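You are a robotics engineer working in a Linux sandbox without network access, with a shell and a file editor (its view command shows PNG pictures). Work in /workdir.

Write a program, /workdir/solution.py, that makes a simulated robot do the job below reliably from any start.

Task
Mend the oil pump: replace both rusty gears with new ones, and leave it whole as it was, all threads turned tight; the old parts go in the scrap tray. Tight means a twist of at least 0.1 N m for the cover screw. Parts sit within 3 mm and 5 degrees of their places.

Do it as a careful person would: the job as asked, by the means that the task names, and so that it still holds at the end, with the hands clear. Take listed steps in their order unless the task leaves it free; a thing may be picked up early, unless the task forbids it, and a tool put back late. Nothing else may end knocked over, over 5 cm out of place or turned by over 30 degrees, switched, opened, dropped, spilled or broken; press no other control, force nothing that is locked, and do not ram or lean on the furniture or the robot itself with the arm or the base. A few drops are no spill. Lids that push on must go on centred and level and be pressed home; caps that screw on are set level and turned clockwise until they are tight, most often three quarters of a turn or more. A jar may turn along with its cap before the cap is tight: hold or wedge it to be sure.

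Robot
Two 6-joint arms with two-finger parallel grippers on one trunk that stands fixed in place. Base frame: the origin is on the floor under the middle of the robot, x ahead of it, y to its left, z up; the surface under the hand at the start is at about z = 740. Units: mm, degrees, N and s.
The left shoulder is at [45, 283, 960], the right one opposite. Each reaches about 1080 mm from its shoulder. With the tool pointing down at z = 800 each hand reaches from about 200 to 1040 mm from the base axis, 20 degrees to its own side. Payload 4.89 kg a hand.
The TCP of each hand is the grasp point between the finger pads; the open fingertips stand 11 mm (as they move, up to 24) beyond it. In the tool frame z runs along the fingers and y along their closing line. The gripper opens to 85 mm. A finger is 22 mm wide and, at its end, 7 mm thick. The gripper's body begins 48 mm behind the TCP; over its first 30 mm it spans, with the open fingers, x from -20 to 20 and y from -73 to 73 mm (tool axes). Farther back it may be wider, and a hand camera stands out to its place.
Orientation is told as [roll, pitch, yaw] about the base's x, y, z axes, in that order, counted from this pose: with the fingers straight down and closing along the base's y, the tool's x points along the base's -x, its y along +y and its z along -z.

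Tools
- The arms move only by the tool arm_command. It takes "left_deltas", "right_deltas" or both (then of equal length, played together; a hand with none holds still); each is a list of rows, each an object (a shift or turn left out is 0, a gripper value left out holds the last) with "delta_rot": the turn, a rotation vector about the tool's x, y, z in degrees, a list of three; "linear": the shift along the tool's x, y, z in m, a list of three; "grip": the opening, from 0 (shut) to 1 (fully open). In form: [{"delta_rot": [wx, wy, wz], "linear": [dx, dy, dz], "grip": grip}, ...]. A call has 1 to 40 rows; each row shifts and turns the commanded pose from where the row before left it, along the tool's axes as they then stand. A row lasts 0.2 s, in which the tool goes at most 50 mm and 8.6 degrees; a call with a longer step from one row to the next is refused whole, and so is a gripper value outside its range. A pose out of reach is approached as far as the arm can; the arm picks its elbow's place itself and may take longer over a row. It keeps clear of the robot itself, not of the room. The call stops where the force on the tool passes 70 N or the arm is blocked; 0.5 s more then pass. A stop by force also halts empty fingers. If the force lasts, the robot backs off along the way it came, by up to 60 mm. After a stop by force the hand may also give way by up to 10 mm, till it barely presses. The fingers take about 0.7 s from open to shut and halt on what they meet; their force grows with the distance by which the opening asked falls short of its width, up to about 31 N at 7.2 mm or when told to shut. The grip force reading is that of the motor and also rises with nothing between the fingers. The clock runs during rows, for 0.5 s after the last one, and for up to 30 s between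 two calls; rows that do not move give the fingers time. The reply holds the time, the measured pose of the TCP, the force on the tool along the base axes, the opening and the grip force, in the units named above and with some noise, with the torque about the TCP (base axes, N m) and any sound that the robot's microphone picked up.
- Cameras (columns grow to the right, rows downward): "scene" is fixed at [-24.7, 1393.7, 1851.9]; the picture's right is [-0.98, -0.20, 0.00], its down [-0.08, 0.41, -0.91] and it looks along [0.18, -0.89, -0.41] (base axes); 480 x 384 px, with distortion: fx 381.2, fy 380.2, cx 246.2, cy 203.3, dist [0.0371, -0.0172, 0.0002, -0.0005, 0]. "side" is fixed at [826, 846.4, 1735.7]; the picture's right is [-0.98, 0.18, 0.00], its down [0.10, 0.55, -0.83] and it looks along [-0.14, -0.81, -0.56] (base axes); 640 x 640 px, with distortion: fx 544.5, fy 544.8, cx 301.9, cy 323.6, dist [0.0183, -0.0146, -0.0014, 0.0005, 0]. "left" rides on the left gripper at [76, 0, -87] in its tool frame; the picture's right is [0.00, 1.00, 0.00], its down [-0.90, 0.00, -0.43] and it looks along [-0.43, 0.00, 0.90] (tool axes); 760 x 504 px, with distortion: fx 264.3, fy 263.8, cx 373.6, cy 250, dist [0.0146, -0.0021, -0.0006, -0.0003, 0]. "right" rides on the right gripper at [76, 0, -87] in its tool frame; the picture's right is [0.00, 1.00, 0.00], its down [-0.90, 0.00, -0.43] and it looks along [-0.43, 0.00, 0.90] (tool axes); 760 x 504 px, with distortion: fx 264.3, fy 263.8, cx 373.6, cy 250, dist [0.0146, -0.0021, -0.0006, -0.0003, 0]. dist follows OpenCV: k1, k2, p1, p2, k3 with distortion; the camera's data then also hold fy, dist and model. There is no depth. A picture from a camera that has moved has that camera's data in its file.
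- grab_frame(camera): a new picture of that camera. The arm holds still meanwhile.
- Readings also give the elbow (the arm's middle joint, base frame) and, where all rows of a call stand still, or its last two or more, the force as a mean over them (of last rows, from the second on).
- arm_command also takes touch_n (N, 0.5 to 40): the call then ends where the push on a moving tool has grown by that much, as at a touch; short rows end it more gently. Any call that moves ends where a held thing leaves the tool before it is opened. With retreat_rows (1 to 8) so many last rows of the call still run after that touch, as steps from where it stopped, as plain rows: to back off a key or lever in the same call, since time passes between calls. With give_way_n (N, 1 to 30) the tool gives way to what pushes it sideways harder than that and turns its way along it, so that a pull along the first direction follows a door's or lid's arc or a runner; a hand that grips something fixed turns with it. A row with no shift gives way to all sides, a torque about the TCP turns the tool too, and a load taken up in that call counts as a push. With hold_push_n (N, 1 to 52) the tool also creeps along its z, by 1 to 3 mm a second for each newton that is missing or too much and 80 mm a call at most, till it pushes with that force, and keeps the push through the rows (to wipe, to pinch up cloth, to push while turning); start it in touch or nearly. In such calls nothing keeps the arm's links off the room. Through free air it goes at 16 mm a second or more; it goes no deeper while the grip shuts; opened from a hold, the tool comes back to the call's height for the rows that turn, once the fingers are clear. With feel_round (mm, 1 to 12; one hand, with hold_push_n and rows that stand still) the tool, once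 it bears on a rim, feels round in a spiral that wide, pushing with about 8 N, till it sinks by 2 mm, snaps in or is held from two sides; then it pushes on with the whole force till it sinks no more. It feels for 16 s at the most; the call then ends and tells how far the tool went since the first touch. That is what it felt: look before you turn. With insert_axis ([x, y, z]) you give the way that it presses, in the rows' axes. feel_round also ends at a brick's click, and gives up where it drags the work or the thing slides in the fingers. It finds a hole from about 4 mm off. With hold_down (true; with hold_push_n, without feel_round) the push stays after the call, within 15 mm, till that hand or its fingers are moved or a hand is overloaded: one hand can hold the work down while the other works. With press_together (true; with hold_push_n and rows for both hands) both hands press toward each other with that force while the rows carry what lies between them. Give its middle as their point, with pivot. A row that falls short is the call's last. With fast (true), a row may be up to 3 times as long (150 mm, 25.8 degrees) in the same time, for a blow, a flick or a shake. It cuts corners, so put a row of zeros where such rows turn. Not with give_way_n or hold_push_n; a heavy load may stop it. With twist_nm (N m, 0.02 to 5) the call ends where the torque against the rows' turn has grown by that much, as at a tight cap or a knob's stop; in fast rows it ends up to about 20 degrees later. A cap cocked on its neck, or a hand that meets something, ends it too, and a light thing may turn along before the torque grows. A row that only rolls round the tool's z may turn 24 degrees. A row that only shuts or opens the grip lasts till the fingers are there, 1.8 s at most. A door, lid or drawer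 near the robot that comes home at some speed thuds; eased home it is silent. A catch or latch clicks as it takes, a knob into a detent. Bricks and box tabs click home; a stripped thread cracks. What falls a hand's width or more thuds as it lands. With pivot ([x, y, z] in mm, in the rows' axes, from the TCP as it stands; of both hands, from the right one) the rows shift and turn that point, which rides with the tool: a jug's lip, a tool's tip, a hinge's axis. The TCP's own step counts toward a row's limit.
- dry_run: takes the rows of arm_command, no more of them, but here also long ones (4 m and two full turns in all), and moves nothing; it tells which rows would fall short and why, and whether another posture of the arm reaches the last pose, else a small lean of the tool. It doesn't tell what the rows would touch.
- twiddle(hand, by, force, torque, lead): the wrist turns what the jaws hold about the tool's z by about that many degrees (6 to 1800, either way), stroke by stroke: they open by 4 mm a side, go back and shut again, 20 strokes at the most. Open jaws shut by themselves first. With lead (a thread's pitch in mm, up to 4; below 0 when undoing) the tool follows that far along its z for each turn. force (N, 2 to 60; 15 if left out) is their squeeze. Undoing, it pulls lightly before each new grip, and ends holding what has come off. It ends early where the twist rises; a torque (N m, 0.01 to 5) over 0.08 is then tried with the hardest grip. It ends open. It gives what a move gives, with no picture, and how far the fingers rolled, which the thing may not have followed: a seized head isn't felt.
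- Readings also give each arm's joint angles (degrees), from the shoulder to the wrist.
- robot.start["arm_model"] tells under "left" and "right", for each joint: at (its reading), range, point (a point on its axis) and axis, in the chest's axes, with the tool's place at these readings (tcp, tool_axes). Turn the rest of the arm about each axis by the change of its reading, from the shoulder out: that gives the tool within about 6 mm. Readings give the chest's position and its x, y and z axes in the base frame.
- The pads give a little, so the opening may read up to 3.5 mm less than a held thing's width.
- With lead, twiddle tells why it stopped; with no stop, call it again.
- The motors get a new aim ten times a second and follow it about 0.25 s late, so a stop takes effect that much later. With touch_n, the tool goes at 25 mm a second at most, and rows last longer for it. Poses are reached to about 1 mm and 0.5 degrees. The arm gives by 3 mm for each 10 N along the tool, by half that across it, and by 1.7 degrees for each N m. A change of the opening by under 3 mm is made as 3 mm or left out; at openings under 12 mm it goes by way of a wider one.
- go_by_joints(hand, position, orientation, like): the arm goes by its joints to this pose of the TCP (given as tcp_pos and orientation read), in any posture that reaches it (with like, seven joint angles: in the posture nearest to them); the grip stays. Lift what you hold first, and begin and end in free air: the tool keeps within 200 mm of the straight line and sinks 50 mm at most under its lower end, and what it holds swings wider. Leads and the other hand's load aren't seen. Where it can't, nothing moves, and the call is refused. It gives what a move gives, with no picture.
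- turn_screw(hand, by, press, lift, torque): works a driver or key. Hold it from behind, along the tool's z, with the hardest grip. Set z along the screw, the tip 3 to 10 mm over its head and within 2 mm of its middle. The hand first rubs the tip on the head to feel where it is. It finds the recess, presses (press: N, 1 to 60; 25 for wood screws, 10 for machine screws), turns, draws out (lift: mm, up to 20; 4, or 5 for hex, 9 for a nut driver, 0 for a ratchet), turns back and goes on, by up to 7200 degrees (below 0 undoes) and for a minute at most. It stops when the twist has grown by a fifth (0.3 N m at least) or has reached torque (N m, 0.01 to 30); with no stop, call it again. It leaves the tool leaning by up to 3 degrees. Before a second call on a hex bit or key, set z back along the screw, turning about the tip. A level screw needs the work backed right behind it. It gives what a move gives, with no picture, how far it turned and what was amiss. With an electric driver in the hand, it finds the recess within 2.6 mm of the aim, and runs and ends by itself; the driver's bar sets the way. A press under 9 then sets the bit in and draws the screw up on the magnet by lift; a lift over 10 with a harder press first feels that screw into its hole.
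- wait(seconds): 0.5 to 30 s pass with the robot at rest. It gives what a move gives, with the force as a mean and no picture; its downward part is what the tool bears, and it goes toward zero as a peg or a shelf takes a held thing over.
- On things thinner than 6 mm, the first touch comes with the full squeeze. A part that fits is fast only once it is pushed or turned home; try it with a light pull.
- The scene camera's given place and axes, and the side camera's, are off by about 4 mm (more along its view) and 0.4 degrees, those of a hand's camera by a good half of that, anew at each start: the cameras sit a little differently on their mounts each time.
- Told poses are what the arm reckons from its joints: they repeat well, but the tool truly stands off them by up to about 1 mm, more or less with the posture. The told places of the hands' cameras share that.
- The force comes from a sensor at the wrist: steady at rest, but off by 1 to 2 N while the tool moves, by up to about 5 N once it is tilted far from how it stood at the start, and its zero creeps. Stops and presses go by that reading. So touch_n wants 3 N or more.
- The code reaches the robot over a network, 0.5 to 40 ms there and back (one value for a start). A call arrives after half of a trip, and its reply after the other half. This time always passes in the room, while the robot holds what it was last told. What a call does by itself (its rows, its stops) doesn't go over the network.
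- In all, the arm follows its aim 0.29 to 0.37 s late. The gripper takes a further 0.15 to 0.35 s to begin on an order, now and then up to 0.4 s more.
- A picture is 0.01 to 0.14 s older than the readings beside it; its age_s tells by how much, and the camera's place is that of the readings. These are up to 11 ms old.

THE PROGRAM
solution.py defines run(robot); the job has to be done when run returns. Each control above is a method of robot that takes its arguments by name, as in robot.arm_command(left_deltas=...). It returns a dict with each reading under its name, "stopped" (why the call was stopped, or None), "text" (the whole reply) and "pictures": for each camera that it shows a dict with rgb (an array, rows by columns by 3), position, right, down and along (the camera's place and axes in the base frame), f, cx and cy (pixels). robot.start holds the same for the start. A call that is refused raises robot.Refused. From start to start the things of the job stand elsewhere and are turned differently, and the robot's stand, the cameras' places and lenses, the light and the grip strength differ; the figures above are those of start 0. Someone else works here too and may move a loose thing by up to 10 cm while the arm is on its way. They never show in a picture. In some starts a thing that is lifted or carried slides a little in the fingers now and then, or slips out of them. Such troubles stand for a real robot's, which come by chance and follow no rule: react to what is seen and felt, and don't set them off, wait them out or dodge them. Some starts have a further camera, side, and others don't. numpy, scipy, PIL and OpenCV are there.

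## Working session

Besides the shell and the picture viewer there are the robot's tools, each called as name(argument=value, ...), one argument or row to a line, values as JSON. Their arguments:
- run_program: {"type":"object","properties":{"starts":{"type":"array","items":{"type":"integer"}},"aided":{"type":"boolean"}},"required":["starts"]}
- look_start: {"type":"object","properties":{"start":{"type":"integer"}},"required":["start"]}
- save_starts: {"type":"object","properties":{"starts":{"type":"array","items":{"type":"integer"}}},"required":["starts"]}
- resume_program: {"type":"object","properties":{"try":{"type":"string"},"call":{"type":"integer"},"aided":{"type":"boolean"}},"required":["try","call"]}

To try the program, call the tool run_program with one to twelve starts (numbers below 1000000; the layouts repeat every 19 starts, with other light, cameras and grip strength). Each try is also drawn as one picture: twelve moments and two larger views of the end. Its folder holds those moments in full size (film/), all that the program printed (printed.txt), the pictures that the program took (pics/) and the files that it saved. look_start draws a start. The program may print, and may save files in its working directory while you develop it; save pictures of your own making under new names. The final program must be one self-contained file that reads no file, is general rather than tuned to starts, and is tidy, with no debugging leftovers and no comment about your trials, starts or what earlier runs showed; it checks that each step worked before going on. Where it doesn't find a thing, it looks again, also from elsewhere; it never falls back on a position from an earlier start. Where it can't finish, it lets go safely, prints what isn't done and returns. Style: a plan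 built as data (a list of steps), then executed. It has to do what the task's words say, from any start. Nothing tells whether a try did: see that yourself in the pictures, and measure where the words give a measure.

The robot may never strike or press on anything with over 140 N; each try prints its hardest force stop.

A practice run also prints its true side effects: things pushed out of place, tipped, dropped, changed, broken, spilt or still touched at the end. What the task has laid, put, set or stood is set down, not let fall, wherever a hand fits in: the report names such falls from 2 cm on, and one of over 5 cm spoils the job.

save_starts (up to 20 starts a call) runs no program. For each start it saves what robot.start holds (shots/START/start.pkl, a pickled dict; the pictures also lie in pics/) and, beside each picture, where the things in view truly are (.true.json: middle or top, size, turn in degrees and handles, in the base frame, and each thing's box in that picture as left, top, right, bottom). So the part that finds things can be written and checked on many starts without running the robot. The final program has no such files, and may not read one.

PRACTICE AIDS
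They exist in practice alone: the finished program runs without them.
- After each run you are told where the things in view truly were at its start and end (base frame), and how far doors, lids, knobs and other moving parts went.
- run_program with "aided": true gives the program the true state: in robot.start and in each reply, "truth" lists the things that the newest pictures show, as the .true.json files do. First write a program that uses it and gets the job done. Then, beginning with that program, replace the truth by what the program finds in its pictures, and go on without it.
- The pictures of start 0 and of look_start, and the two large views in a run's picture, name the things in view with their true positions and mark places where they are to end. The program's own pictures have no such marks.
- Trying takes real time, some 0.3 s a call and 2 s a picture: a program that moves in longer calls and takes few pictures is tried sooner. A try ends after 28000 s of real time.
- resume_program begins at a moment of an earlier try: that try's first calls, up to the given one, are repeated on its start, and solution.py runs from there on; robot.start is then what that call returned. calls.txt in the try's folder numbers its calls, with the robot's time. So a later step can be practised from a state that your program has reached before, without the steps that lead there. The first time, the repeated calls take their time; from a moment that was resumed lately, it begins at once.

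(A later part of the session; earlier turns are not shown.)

```bash
cd /workdir; cat src/c_job.py
```

```text
# -------------------------------------------------------- the state of the job

CREEP, SLOW = .035, .3      # paces, as shares of the arm's full speed
CAMERA = np.array([76., 0., -87.])
LOOKOUTS = [(740., 20.), (680., 200.), (820., 100.)]
BENCH_SPOTS = [(-110., -45., 0.), (130., -45., 0.), (-330., -45., 0.), (0., -110., 0.), (-220., -110., 0.)]
DRIVER, COVER, OLD_GEAR, NEW_GEAR = "the screwdriver", "the cover", "a rusty gear", "a new gear"


class Hold:
    """How a part lies in a hand: its origin and axes in the tool's frame, and how much lower it may hang."""

    def __init__(self, arm, place, axes):
        self.offset, self.axes, self.sag = arm.axes.T @ (place - arm.place), arm.axes.T @ axes, 0.

    def shift(self, pose):
        """Move the part's frame to this pose, given in that frame."""
        self.offset, self.axes = self.offset + self.axes @ pose[0], self.axes @ turn(pose[1] * UP)

    def tool(self, place, axes):
        """The TCP pose that puts the part's frame at place, with these axes."""
        tool_axes = axes @ self.axes.T
        return place - tool_axes @ self.offset, tool_axes

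    def level(self, place, angle):
        return self.tool(place, turn(angle * UP))


class Job:
    def __init__(self, robot):
        self.robot, self.arms = robot, Arms(robot)
        self.left, self.right = self.arms.left, self.arms.right
        self.mount, self.white = np.zeros(6), np.full(3, 170.)
        self.pump = self.screws = self.tray = self.cover = self.driver_home = self.bare_pump = None
        self.view = self.hold = self.driver_way = self.tip = self.came_from = None

    def look(self, hold=None):
        """A picture from the left hand; given a hold, in the held part's own frame."""
        picture = dict(self.robot.grab_frame(camera="left")["pictures"]["left"])
        place, axes = self.left.place, self.left.axes
        if hold is not None:
            into, origin = (axes @ hold.axes).T, place + axes @ hold.offset
            picture.update({name: into @ picture[name] for name in ("right", "down", "along")},
                           position=into @ (picture["position"] - origin))
            place, axes = into @ (place - origin), into @ axes
        self.view = View(picture, place, axes, self.left.width, self.mount, self.white)
        return self.view

    def travel(self, place, axes, height=CLEAR, opening=None):
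        """Take the left hand up, across and down to a pose, and let it come to rest."""
        arm = self.left
        waypoints = [(arm.over(arm.place, arm.axes, height), arm.axes)] if arm.place[2] < height - 3. else []
        waypoints += [(arm.over(place, axes, height), axes)] if place[2] < height - 3. else []
        arm.move(*waypoints, (place, axes), None, opening=opening)

    def aim(self, spot, height=260., yaw=None):
        """Bring the camera over a spot of the bench."""
        offset = CAMERA + height * np.array([-.14, 0., 1.])
        axes = self.left.lean_to_reach(at(spot, TABLE), offset, self.pump[1] + 90. if yaw is None else yaw)
        self.travel(at(spot, TABLE) - axes @ offset, axes)

    def look_at(self, spot, height=260., yaw=None):
        self.aim(spot, height, yaw)
        return self.look()

    def approach(self, place, axes, slack=0.):
        """Go down to a pose among the parts, ready to stop at a touch.
        A touch within slack of it will do; gives how far above the pose the hand then stays."""
        if not self.left.push((place, axes, SLOW / 2), None, touch_n=8.):
            return ORIGIN
        rise = self.left.place[2] - place[2] + 4.
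        if rise > slack:
            raise Trouble("something is in the hand's way")
        self.left.move((place + rise * UP, axes), None)
        return rise * UP

    def pick(self, name, widths, part, place, axes, slack=0.):
        """Go down to a pose and take hold of a part, given by its place and axes."""
        rise = self.approach(place, axes, slack)
        self.left.take(name, *widths)
        self.hold, self.came_from = Hold(self.left, part[0] + rise, part[1]), (place + rise, axes)

    def lift(self, height):
        place, axes = self.came_from
        self.left.move((place + height * UP, axes, SLOW), None)

    def lower(self, place, axes, force=4., pace=CREEP):
        """Creep toward a pose until something is touched; gives whether it was."""
        self.left.tare()
        return bool(self.left.push((place, axes, pace), touch_n=force))

    def feel_for_hole(self, poses, clear, deep, force):
        """Lower the load gently toward one pose after another, from clear above it, till it comes
        within deep of one. Gives that pose, or else the one that it came nearest to."""
        arm, gaps = self.left, []

        def hover(place, axes):
            arm.move((at(arm.place, place[2] + clear), arm.axes, SLOW), (place + clear * UP, axes), None)

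        for place, axes in poses:
            hover(place, axes)
            self.lower(place + (deep - 2.) * UP, axes, force, CREEP / 2)
            gaps.append(arm.place[2] - place[2])
            if gaps[-1] < deep:
                return place, axes
        best = poses[np.argmin(gaps)]
        hover(*best)
        return best

    def carry_to(self, place, axes, above=60., height=CLEAR, gap=24.):
        """Take the load across and set it down at this pose."""
        self.travel(place + (above + self.hold.sag) * UP, axes, height)
        self.set_down(place, axes, gap)

    def set_down(self, place, axes, gap=24.):
        """Lower the load till it rests on what is under this pose, let go and rise."""
        self.approach(place + 25. * UP, axes, self.hold.sag)
        if not self.lower(place - 20. * UP, axes):
            raise Trouble(f"{self.left.load} found nothing to rest on")
        self.left.open(min(self.left.width + gap, 72.))
        self.left.move((self.left.over(place, axes, place[2] + 85.), axes, 2 * SLOW), None)

    def put_back(self):
        """Set the load down where it was taken up."""
        self.carry_to(*self.came_from, above=45.)

    def seek(self, name, finder, least, height, hover=None, last_seen=None):
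        """The pose of a part, from close above it, where the hand stays."""
        hover = hover or (lambda pose: self.aim(pose[0]))

        def sightings():
            if last_seen is not None:
                yield last_seen
            for yaw in (self.pump[1] + 90., self.pump[1] + 135.):
                for spot in place_of(self.pump, BENCH_SPOTS):
                    score, pose = finder(self.look_at(spot, yaw=yaw), at(spot, height), 220.)
                    if score > .8 * least:
                        yield pose

        for pose in sightings():
            for _ in range(4):
                hover(pose)
                score, seen = finder(self.look(), at(pose[0], height), 110.)
                if score < least:
                    break
                if apart(seen[0], pose[0]) < 8. and abs(wrap(seen[1] - pose[1])) < 40.:
                    return seen
                pose = seen
        raise Trouble(f"{name} was not found")

    def free_spot(self, size, behind=30.):
        """A bare place for a thing of this size, near the pump, at most so far behind it and in easy reach."""
        step = 4.
        grid = level_grid(at(self.pump[0], TABLE), 340., step)
        own, reach = local_of(self.pump, grid), np.linalg.norm(grid - self.left.shoulder, axis=-1)
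        allowed = (own[..., 1] < behind) & (own[..., 0] < 120.) & (reach < 880.)
        free = np.zeros_like(allowed)
        for spot in place_of(self.pump, BENCH_SPOTS):
            free |= allowed & free_ground(self.look_at(spot), grid, step, size, self.pump[1])
            room = np.minimum(step * ndimage.distance_transform_edt(free), 20.)
            if room.max() >= 12.:
                break
        if not free.any():
            raise Trouble("there is no room on the bench")
        merit = np.where(free, room - .03 * np.linalg.norm(own, axis=-1), -np.inf)
        return grid[np.unravel_index(merit.argmax(), merit.shape)]


# ------------------------------------------------------------------ the pump

def find_the_pump(job):
    """Find the pump, then circle over it to measure both it and the camera's place on the hand."""
    for spot in LOOKOUTS:
        view = job.look_at(spot, 380., -45.)
        score, pump = find_pump(view, at(spot, SCREW_TOP - 3.), 250.)
        if score > .35:
            break
    else:
        raise Trouble("the pump was not found")
    job.white = measure_white(view, pump)
    view.balance(job.white)
    views, centre, offset = [view], at(pump[0], SCREW_TOP), np.array([0., 0., 60.])
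    for yaw in pump[1] + np.array([270., 180., 90., 0.]):
        axes = job.left.lean_to_reach(centre, offset, yaw)
        job.travel(centre - axes @ offset, axes, height=0.)
        views.append(job.look())
    mount, pump, scatter = calibrate(views, pump)
    if scatter > .6:
        raise Trouble("the pump's screws were not seen well")
    job.mount, job.pump, job.screws = mount, pump, place_of((at(pump[0], SEATED), pump[1]), SCREWS)


def filled_bores(job):
    return [face for face in place_of(job.pump, BORES) if seated_gear(job.view, face)]


# ----------------------------------------------------------- the screwdriver

# Place and axes of the screwdriver, tip down, where the hands pass it to each other.
STATION = np.array([627., 3., 963.]), turn(-145. * UP) @ turn([-12., -33., 0.]) @ axes_from(heading(-90.), -UP)


def right_hand_at_shaft(back=0.):
    place, axes = STATION
    return place + axes @ [DRIVER_SHAFT, 13. + back, 0.], axes_from(-axes[:, 1], axes[:, 0])


def left_hand_at_handle(way, back=0., roll=0.):
    place, axes = STATION
    if way == "along":
        return place + axes @ [DRIVER_GRIP + 4. - back, 0., 0.], axes_from(axes[:, 0], axes[:, 2]) @ turn(roll * UP)
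    axes = axes @ DRIVER_DROOP.T
    return place + axes @ [DRIVER_GRIP, 0., 12. + back], axes_from(-axes[:, 2], axes[:, 0])


def lying(driver):
    return driver[0] - DRIVER_SAG * UP, turn(driver[1] * UP) @ DRIVER_DROOP


def part_hands(job):
    """Leave the screwdriver to the left hand if it has it, else to the right one, and make room."""
    left, right = job.left, job.right
    if np.linalg.norm(right.place - STATION[0]) > 120.:
        return
    if left.load == DRIVER:
        right.open(40.)
    elif np.linalg.norm(left.place - STATION[0]) < 60.:
        left.open(80.)
        left.push((left.drawn_in(left.point([0., 0., -58.]), left.axes), left.axes))
    right.move(right_hand_at_shaft(70.), (place_of(job.pump, [280., 120., 200.]), attitude(-20.)))


def pick_up_driver(job):
    def grasp(pose):
        return job.left.grasp(at(place_of(pose, [DRIVER_GRIP, 0., 0.]), TABLE + 2.), pose[1] + 180.)

    def hover(pose):
        place, axes = grasp(pose)
        job.travel(place + 85. * UP, axes, opening=47.)

    driver = job.seek(DRIVER, find_driver, .52, TABLE + DRIVER_AXIS, hover, job.driver_home)
    place, axes = grasp(driver)
    job.left.move((place + 55. * UP, axes))
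    job.pick(DRIVER, (30., 39.), lying(driver), place, axes, slack=18.)
    job.driver_home, job.driver_way = job.driver_home or driver, "across"
    job.lift(45.)


def give_driver_to_right_hand(job):
    place, axes = STATION
    if job.driver_way == "along":
        tool_axes = left_hand_at_handle("along")[1]
        job.travel(place + DRIVER_TIP * axes[:, 0] - tool_axes @ job.tip, tool_axes, height=CLEAR + 30.)
    else:
        job.travel(*job.hold.tool(place, axes), height=CLEAR + 30.)
    job.right.move(right_hand_at_shaft(70.), (*right_hand_at_shaft(), SLOW), opening=40.)
    job.right.take(DRIVER, 3., 9.)
    job.left.open(55.)


def offer_driver(job):
    """Bring the screwdriver back in the right hand, and make up for it if it has swung round there."""
    job.right.move(right_hand_at_shaft(70.), right_hand_at_shaft(), None)
    score, aside = find_cap(job.look(Hold(job.left, *STATION)))
    if score > .45 and 6. < abs(aside) < 35.:
        hold, angle = Hold(job.right, *STATION), np.degrees(np.arcsin(aside / (DRIVER_CAP - DRIVER_SHAFT)))
        hold.shift((DRIVER_SHAFT * (heading(0.) - heading(angle)), angle))
        job.right.move(hold.tool(*STATION), None)


def take_driver_from_right_hand(job, way):
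    def grip(roll):
        job.left.open(55.)
        place, axes = left_hand_at_handle(way, roll=roll)
        job.left.move((place, axes), None)
        job.left.settle(place, axes)
        job.left.take(DRIVER, 30., 39.)
        return job.left.width

    if np.linalg.norm(job.right.place - right_hand_at_shaft()[0]) > 10.:
        job.travel(*left_hand_at_handle(way, back=58.), height=CLEAR + 30., opening=80.)
        offer_driver(job)
        job.left.move((*left_hand_at_handle(way), SLOW), touch_n=10.)
    # The handle has three lobes: from behind, it only sits firmly where it is narrowest.
    widths = {}
    for roll in (0., 30., 15., -15.):
        widths[roll] = grip(roll)
        if way == "across" or widths[roll] < 34.1:
            break
    else:
        grip(min(widths, key=widths.get))
    job.driver_way, job.hold = way, Hold(job.left, *STATION)
    job.tip = np.array([0., 0., DRIVER_TIP - DRIVER_GRIP - 4.])
    part_hands(job)


def hold_driver(job, way):
    """Have the screwdriver in the left hand, held "across" or "along" its handle."""
    if DRIVER not in (job.left.load, job.right.load):
        pick_up_driver(job)
    if job.left.load == DRIVER and job.driver_way != way:
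        give_driver_to_right_hand(job)
    if job.left.load != DRIVER:
        take_driver_from_right_hand(job, way)
    if job.left.load != DRIVER:
        raise Trouble("the screwdriver was lost between the hands")


def free_left_hand(job):
    if job.left.load == DRIVER:
        give_driver_to_right_hand(job)
        part_hands(job)


def put_driver_back(job):
    hold_driver(job, "across")
    job.carry_to(*job.hold.tool(*lying(job.driver_home)), height=CLEAR + 30., gap=13.)
    score, seen = find_driver(job.look(), job.driver_home[0], 30.)
    if score < .4 or abs(wrap(seen[1] - job.driver_home[1])) > 20.:
        raise Trouble("the screwdriver does not lie in its place")


# ---------------------------------------------------------------- the screws

def ring(radius, count):
    """The middle, then points round it."""
    return [ORIGIN] + [radius * heading(angle) for angle in np.arange(count) * 360. / count]


class Stroker:
    """Turns a screw stroke by stroke. From where the bit sits in each stroke, it learns
    the screw's axis and the tip's place in the hand."""
    OUT, IN = 1., -1.
    SWEEP, PRESS = 273., 2.2

    def __init__(self, job, index, way):
        self.job, self.arm, self.index, self.way = job, job.left, index, way
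        self.screw, self.tip, self.doubt = job.screws[index].copy(), job.tip, np.eye(4)
        axes = self.arm.lean_to_reach(at(self.screw, SCREW_TOP + 15.), self.tip, 0.)
        self.lean = yaw_and_lean(axes)[1]
        self.middle = self.arm.plane(self.screw - axes @ self.tip, axes)[1]
< truncated lines 342-435 >
...e_tip(job):
    """Touch the cover's ridge with the tip for its length, and look at it there."""
    ridge = at(job.pump[0], PUMP_FACE + COVER_RIDGE)
    axes = job.left.lean_to_reach(ridge + 20. * UP, job.tip, job.pump[1] + 90.)
    job.travel(ridge + 14. * UP - axes @ job.tip, axes, height=CLEAR + 20.)
    if job.lower(ridge - 15. * UP - axes @ job.tip, axes, 3.):
        job.tip[2] += (job.left.point(job.tip)[2] - ridge[2]) / -job.left.axes[2, 2]
        job.left.move((ridge + 3. * UP, axes), None, offset=job.tip)
        score, point = find_tip(job.look(), job.left.point(job.tip), 12.)
        if score > .4:
            job.tip = job.left.axes.T @ (point - job.left.place)
            if np.linalg.norm(job.tip[:2]) < 5. and 62. < job.tip[2] < 79.:
                return
    free_left_hand(job)
    raise Trouble("the screwdriver does not sit straight in the hand")


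def set_driver_on_screw(job, index, way):
    hold_driver(job, "along")
    measure_tip(job)
    stroker = Stroker(job, index, way)
    stroker.come()
    return stroker


def undo_screw(job, index):
    stroker = set_driver_on_screw(job, index, Stroker.OUT)
    while not stroker.stalled and (stroker.advance(1) > .35 or stroker.height < FREE - .8):
        if stroker.stroke():        # it binds: a little way in again frees it
            stroker.reverse()
            stroker.stroke()
            stroker.reverse()
    stroker.leave()
    if stroker.height < SEATED + 2.:
        raise Trouble("the screw does not come out")


def start_screw(job, index):
    stroker = set_driver_on_screw(job, index, Stroker.IN)
    while stroker.height > FREE - 1.6 and not stroker.stroke():
        if stroker.stalled:
            raise Trouble("the screw does not take its thread")
    stroker.leave()


def tighten_screw(job, index):
    stroker = set_driver_on_screw(job, index, Stroker.IN)
    while not (stroker.stroke() and stroker.is_tight()):
        if stroker.stalled:
            raise Trouble("the screw does not go in")
    stroker.leave()
    if abs(stroker.height - SEATED) > 1.5:
        raise Trouble("the screw is not home")


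# ----------------------------------------------------------------- the cover

def cover_grasp(job, pose):
    return job.left.grasp(place_of(pose, [-2., 0., 1.5]), pose[1])


def hover_over_cover(job, pose):
    place, axes = cover_grasp(job, pose)
    job.travel(place + 75. * UP, axes, opening=50.)


def cover_seat(job):
    return job.pump[0] + COVER_PLATE * UP, job.pump[1]


def is_seated(job, cover):
    return apart(cover[0], job.pump[0]) < 3. and abs(wrap(cover[1] - job.pump[1])) < 5.


def cover_on_pump(job):
    """The cover's pose if it lies on the pump, in its seat or askew; else None."""
    seat = cover_seat(job)
    hover_over_cover(job, seat)
    score, cover = find_pump(job.look(), at(seat[0], SCREW_TOP), 40.)
    if score < .3 or filled_bores(job):
        return None
    return seat if is_seated(job, cover) else (at(cover[0], seat[0][2]), cover[1])


def cover_is_home(job):
    """Whether the cover is seen in its seat and a touch finds its ridge no higher than it should be."""
    cover = cover_on_pump(job)
    if not (cover and is_seated(job, cover)):
        return False
    place, axes = job.left.grasp(at(job.pump[0], PUMP_FACE + COVER_RIDGE), job.pump[1])
    job.left.open(0.)
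    job.approach(place + 20. * UP, axes)
    job.lower(place - 8. * UP, axes)
    gap = job.left.place[2] - place[2]
    job.left.move((place + 40. * UP, axes), None)
    return gap < 2.


def lift_cover(job, pose):
    place, axes = cover_grasp(job, pose)
    job.travel(place + 45. * UP, axes, opening=50.)
    job.pick(COVER, (21., 28.), frame(pose), place, axes, slack=22.)
    if job.left.push((job.left.place + 12. * UP, axes, 1.5 * CREEP), touch_n=8.):
        job.left.push((*job.came_from, 1.5 * CREEP), touch_n=15.)
        job.left.open(50.)
        raise Trouble("the cover is stuck", back_to=None if job.cover else "undo screw 1")
    job.lift(30.)


def take_cover_off(job):
    if not (job.left.load or job.right.load):
        pick_up_driver(job)
    free_left_hand(job)
    cover, spot = None if job.left.load else cover_on_pump(job), job.cover
    if cover or job.left.load:
        spot = job.free_spot((112., 88.)) + COVER_PLATE * UP, job.pump[1]
        if cover:
            lift_cover(job, cover)
        job.carry_to(*job.hold.level(*spot))
    job.cover = job.seek(COVER, find_cover, .4, TABLE + COVER_PLATE, lambda pose: hover_over_cover(job, pose), spot)


def lay_cover_on_pump(job):
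    seat, angle = cover_seat(job)
    if job.left.load != COVER:
        take_cover_off(job)
        lift_cover(job, job.cover)
    place, axes = job.hold.level(seat, angle)
    job.travel(place + 32. * UP, axes)
    job.hold.shift(fit_outline(job.look(job.hold), COVER_OUTLINE, (ORIGIN, 0.))[0])
    place, axes = job.feel_for_hole([job.hold.level(seat + aside, angle) for aside in ring(1.2, 6)], 27., 8., 4.)
    job.lower(place - 6. * UP, axes, 8.)
    if job.left.place[2] > place[2] + 6.:
        job.put_back()
        raise Trouble("the cover did not go on")
    job.left.open(50.)


def put_cover_on(job):
    if job.left.load or not cover_is_home(job):
        lay_cover_on_pump(job)
        if not cover_is_home(job):
            raise Trouble("the cover is not in its seat")
    job.screws[:, 2] = FREE


# ----------------------------------------------------------------- the gears

def fish_up(job, name, gear):
    """Take up a fallen gear from above, by whichever two sides the fingers get down to."""
    tips, foot = np.array([0., 0., Arm.FINGER]), gear[0] + (2. - GEAR_RADIUS) * UP
    for yaw, opening in ((0., 56.), (90., 74.), (45., 70.), (-45., 70.)):
        axes = job.left.lean_to_reach(foot, tips, job.pump[1] + 90. + wrap(gear[1] + yaw - job.pump[1] - 90., 180.))
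        place = foot - axes @ tips
        job.travel(place + 65. * UP, axes, opening=opening)
        try:
            job.pick(name, (9., 60.), frame(gear), place, axes, slack=22.)
            job.hold.sag = 50.
            return job.lift(60.)
        except Trouble as trouble:
            print(f"{name}: {trouble}")
    raise Trouble(f"{name} could not be taken up")


def find_the_tray(job, hover=None):
    def finder(view, centre, radius):
        score, (place, angle) = find_tray(view, centre, radius)
        return score, (place, job.pump[1] + wrap(angle - job.pump[1], 180.))

    job.tray = job.seek("the scrap tray", finder, .4, TABLE + TRAY_RIM, hover, job.tray)


def count_scrap(job):
    find_the_tray(job)
    step = 1.5
    grid = level_grid(at(job.tray[0], TABLE + TRAY_FLOOR + GEAR_RADIUS), 100., step)
    area = np.sum(job.view.sample(job.view.rust, grid) * in_tray(job.view, job.tray, grid)) * step ** 2
    return round(area / GEAR_AREA)


def find_stray_gear(job, filled):
    """A rusty gear that lies neither in the tray nor in one of the filled bores."""
    def finder(view, centre, radius):
        def rusty(grid):
            near = local_of(job.pump, grid)[..., 1] < 120.
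            return view.sample(view.rust, grid) * near * ~in_tray(view, job.tray, grid)
        return find_fallen_gear(view, rusty, centre, radius, job.pump, filled)

    return job.seek(OLD_GEAR, finder, .45, TABLE + GEAR_RADIUS, last_seen=job.pump)


def pick_up_old_gear(job, index):
    """Take a rusty gear out of its bore, or from where it has fallen, unless that is the tray.
    The hold's frame is the one that is to lie level on the tray's floor."""
    face = place_of(job.pump, BORES[index])
    place, axes = job.left.grasp(face + 1.5 * UP, job.pump[1] + 180.)
    job.travel(place + 55. * UP, axes, opening=26.)
    if seated_gear(job.look(), face):
        leaning = turn(job.pump[1] * UP) @ turn([0., 30., 0.])
        job.pick(OLD_GEAR, (9., 14.), (face - GEAR_FACE * UP - leaning @ [22., 0., 3.], leaning), place, axes)
        job.left.move((place + 25. * UP, axes, .1))
        return
    filled = filled_bores(job)
    if count_scrap(job) <= index:
        fish_up(job, OLD_GEAR, find_stray_gear(job, filled))
        job.hold.shift((-GEAR_RADIUS * UP, 90.))


def scrap_gear(job, index):
    def laid(tray):
        return job.hold.level(at(place_of(tray, [0., 31. if index else -31., 0.]), TABLE + TRAY_FLOOR), tray[1])

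    def hover(tray):
        place, axes = laid(tray)
        job.travel(place + (60. + job.hold.sag) * UP, axes)

    if not job.left.load:
        pick_up_old_gear(job, index)
    if job.left.load:
        find_the_tray(job, hover)
        job.set_down(*laid(job.tray))
    if count_scrap(job) <= index:
        raise Trouble("the rusty gear does not lie in the tray")


def stand_gear_up(job):
    """Lay a fallen gear with its stub toward the robot, take it at a slant, roll it upright and set it down."""
    def seek(last_seen):
        return job.seek(NEW_GEAR, find_lying_gear, .6, TABLE + GEAR_RADIUS, last_seen=last_seen)

    front, gear = job.pump[1] - 90., seek(None)
    spot = job.free_spot((84., 84.), behind=-55.)
    fish_up(job, NEW_GEAR, seek(gear))
    job.carry_to(*job.hold.level(spot + GEAR_RADIUS * UP, front))
    gear = seek((spot, front))
    if abs(wrap(gear[1] - front)) > 40.:
        raise Trouble("the gear lies the wrong way round")
    place, axes = job.left.grasp(at(gear[0], TABLE + 2.), gear[1], 50.)
    job.travel(place + 60. * UP, axes, opening=54.)
    job.pick(NEW_GEAR, (30., 39.), frame(gear), place, axes)
    job.lift(60.)
    job.carry_to(*job.hold.tool(spot + (GEAR_FACE - GEAR_TEETH / 2) * UP, axes_from(heading(front), UP)))


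def pick_up_new_gear(job):
    def grasp(pose):
        return job.left.grasp(pose[0] + 1.5 * UP, bearing(pose[0] - job.left.shoulder) + 212., 30.)

    def hover(pose):
        place, axes = grasp(pose)
        job.travel(place + 50. * UP, axes, opening=40.)

    def seek():
        return job.seek(NEW_GEAR, lambda *where: find_new_gear(*where, job.pump), .5, TABLE + GEAR_FACE, hover)

    try:
        gear = seek()
    except Trouble:
        stand_gear_up(job)
        gear = seek()
    job.pick(NEW_GEAR, (9., 14.), frame(gear), *grasp(gear))
    job.lift(50.)


def insert_gear(job, face, other):
    """Beside another gear, it goes in with a gap facing that one's tooth."""
    angle = job.pump[1] + (GEAR_PITCH / 2 + job.pump[1] - other[1] if other else 0.)
    angle += GEAR_PITCH * np.round((job.pump[1] - 10. - bearing(-job.hold.axes[0]) - angle) / GEAR_PITCH)
    poses = [job.hold.level(face, angle + twist) for twist in ((0., 5., -5.) if other else (0.,))]
    poses += [job.hold.level(face + aside, angle) for aside in ring(1.3, 6)[1:]]
    job.travel(poses[0][0] + 50. * UP, poses[0][1])
    job.approach(poses[0][0] + 31. * UP, poses[0][1])
    place, axes = job.feel_for_hole(poses, GEAR_TEETH + 6., GEAR_TEETH - 4., 4.)
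    job.lower(place - 6. * UP, axes, 10.)
    if job.left.place[2] > place[2] + 5.5:
        raise Trouble("the gear did not go in")
    job.left.open(26.)
    job.left.move((place + 50. * UP, axes), None)


def clear_pump(job):
    """Look at the open pump; a new gear that has fallen on it or against it is taken to a free place."""
    view = job.look_at(job.pump[0], 240.)
    job.bare_pump = job.bare_pump or view
    score, gear = find_fallen_gear(view, lambda grid: view.changes(job.bare_pump, grid),
                                   at(job.pump[0], TABLE + GEAR_RADIUS), 75., job.pump, filled_bores(job))
    if score > .4:
        spot = job.free_spot((84., 84.), behind=-55.)
        fish_up(job, NEW_GEAR, gear)
        job.carry_to(*job.hold.level(spot + GEAR_RADIUS * UP, gear[1]))
        job.look_at(job.pump[0], 240.)


def fit_gear(job, index):
    if job.left.load == NEW_GEAR:
        job.put_back()
    clear_pump(job)
    faces = place_of(job.pump, BORES)
    gears = [seated_gear(job.view, face) for face in faces]
    if not all(gears[:index]):
        raise Trouble("the first gear has left its bore", back_to="fit new gear 1")
    if not gears[index]:
        pick_up_new_gear(job)
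        insert_gear(job, faces[index], gears[1 - index])
        if not seated_gear(job.look(), faces[index]):
            raise Trouble("the gear does not sit in its bore")


def draw_back(job):
    arm = job.left
    arm.move((arm.over(arm.place, arm.axes, CLEAR + 100.), arm.axes))


# ------------------------------------------------------------------ the plan

PLAN = [
    ("find the pump", find_the_pump),
    ("take up the screwdriver", hold_driver, "along"),
    *[(f"undo screw {i + 1}", undo_screw, i) for i in range(3)],
    ("take the cover off", take_cover_off),
    ("find the scrap tray", find_the_tray),
    *[(f"scrap rusty gear {i + 1}", scrap_gear, i) for i in range(2)],
    *[(f"fit new gear {i + 1}", fit_gear, i) for i in range(2)],
    ("put the cover on", put_cover_on),
    *[(f"start screw {i + 1}", start_screw, i) for i in range(3)],
    *[(f"tighten screw {i + 1}", tighten_screw, i) for i in range(3)],
    ("put the screwdriver back", put_driver_back),
    ("draw the hands back", draw_back),
]
TRIES = 6


def raise_left_hand(job):
    arm = job.left
    arm.push((arm.over(arm.place, arm.axes, CLEAR + 20.), arm.axes, SLOW), None, loaded=True)


def put_part_back(job):
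    if job.left.load not in (DRIVER, None):
        job.put_back()


def loosen_hold(job):
    """Have the screwdriver gripped afresh for the next try."""
    if job.left.load == DRIVER and job.driver_way == "across":
        put_driver_back(job)
    free_left_hand(job)


def put_driver_down(job):
    if DRIVER in (job.left.load, job.right.load):
        put_driver_back(job)


AFTER_TROUBLE = [       # each with the try from which on it is done
    (1, "part the hands", part_hands),
    (1, "raise the left hand", raise_left_hand),
    (2, "loosen the hold on the screwdriver", loosen_hold),
    (2, "part the hands", part_hands),
    (TRIES, "put the part back", put_part_back),
    (TRIES, "put the screwdriver down", put_driver_down),
    (TRIES, "draw the hands back", draw_back),
]


def do_step(job, what, action, *arguments):
    """Gives the trouble that ended the step, if any."""
    try:
        action(job, *arguments)
    except (Trouble, job.robot.Refused) as trouble:
        print(f"{what}: {trouble}")
        return trouble
    return None


def run(robot):
    job, names = Job(robot), [step[0] for step in PLAN]
    number, tries = 0, [0] * len(PLAN)
    while number < len(PLAN):
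        trouble = do_step(job, *PLAN[number])
        if trouble is None:
            number += 1
            continue
        tries[number] += 1
        for first_try, *step in AFTER_TROUBLE:
            if tries[number] >= first_try:
                do_step(job, *step)
        if tries[number] == TRIES:
            print("Not done:", ", ".join(names[number:]))
            return
        number = names.index(getattr(trouble, "back_to", None) or names[number])
    print("The pump is mended.")
```

```bash
cd /workdir; sed -n 340,437p src/c_job.py
```

```text
        self.lean = yaw_and_lean(axes)[1]
        self.middle = self.arm.plane(self.screw - axes @ self.tip, axes)[1]
        self.height, self.heights, self.strokes = self.screw[2], [], 0
        job.screws[index, 2] = SEATED       # till this work is done, it may stand as low as that

    @property
    def yaw(self):
        return wrap(yaw_and_lean(self.arm.axes)[0] - self.middle)

    def advance(self, strokes):
        """How far the last strokes have moved the screw."""
        return abs(self.heights[-1] - self.heights[-1 - strokes]) if len(self.heights) > strokes else np.inf

    @property
    def stalled(self):
        return self.advance(3) < .75

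    def reverse(self):
        self.way, self.heights = -self.way, []

    def pose(self, height, yaw, pace=1.):
        return at(self.screw, height), attitude(self.middle + yaw, self.lean), pace

    @property
    def rides(self):
        """Whether the tip stands on top of the head instead of in its recess."""
        return self.arm.point(self.tip)[2] > self.height + 1.9

    def feel(self):
        axes = self.arm.axes
        seen = (self.arm.place + axes[:, 2] * self.tip[2] + .1 * self.arm.force)[:2]
        model = np.hstack([np.eye(2), -axes[:2, :2]])
        self.doubt += .01 * np.eye(4)
        gain = self.doubt @ model.T @ np.linalg.inv(model @ self.doubt @ model.T + .16 * np.eye(2))
        change = gain @ (seen - model @ np.r_[self.screw[:2], self.tip[:2]])
        self.doubt -= gain @ model @ self.doubt
        self.screw[:2] += change[:2]
        self.tip[:2] += change[2:]
        self.height = self.arm.point(self.tip)[2]
        if not SEATED - 1.8 < self.height < FREE + 2.:
            raise Trouble("the screwdriver has shifted in the hand")

    def follow(self, *waypoints):
        """Gives whether the screw resisted."""
        limit = .6 if self.way == self.OUT and self.height < SEATED + 2. else .25
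        stopped = self.arm.push(*waypoints, offset=self.tip, loaded=True, twist_nm=limit)
        return bool(stopped) or -self.way * self.arm.twist > .8 * limit

    def come(self):
        """Set the tip in the screw's recess."""
        point, axes, _ = self.pose(self.height, -self.way * self.SWEEP / 2)
        place, clear = point - axes @ self.tip, FREE + 6. - self.height
        self.job.travel(place + clear * UP, axes, height=CLEAR + 10.)
        place, axes = self.job.feel_for_hole([(place + aside, axes) for aside in ring(1.3, 6)], clear, 2.1, 3.)
        if self.arm.force[2] < 1.5:
            self.job.lower(place + (SEATED - 3. - self.height) * UP, axes, 3.)
        self.feel()

    def stroke(self):
        """Lift, turn back, press and turn; gives whether the screw resisted."""
        way, above, pressed = self.way, self.height + 6., self.height - self.PRESS
        first, pace = -way * self.SWEEP / 2, .4 if way == self.IN and self.height < SEATED + 1.8 else 1.
        self.strokes += 1
        if self.strokes > 20:
            raise Trouble("the screw turns without end")
        resisted = self.follow(self.lift_off(6.), None, self.pose(above, first), self.pose(self.height + 1., first),
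                               self.pose(pressed, first, .1), self.pose(pressed, first + way * 47., pace))
        if self.rides:
            self.come()
            return False
        self.feel()
        if not resisted:
            pressed = self.height - self.PRESS
            resisted = self.follow(self.pose(pressed, first + way * 54.), self.pose(pressed + way * .6, -first, pace))
            self.feel()
            self.heights.append(self.height)
        return resisted

    def is_tight(self):
        """Turn on by small steps; whether the screw then stands a twist well over what is asked."""
        for _ in range(6):
            if self.arm.twist > .2:
                break
            self.arm.move(self.pose(self.height - self.PRESS, self.yaw - 5.), offset=self.tip, loaded=True)
        return self.arm.twist > .2

    def lift_off(self, rise):
        """The way out of the recess: turning a little anticlockwise, so that a free screw stays free."""
        return self.pose(self.height + rise, self.yaw + (15. if self.way == self.OUT else 3.), .12)

    def leave(self):
        self.arm.move(self.lift_off(8.), offset=self.tip, loaded=True)
        self.job.screws[self.index] = at(self.screw, self.height)


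def measure_tip(job):
    """Touch the cover's ridge with the tip for its length, and look at it there."""
    ridge = at(job.pump[0], PUMP_FACE + COVER_RIDGE)
```

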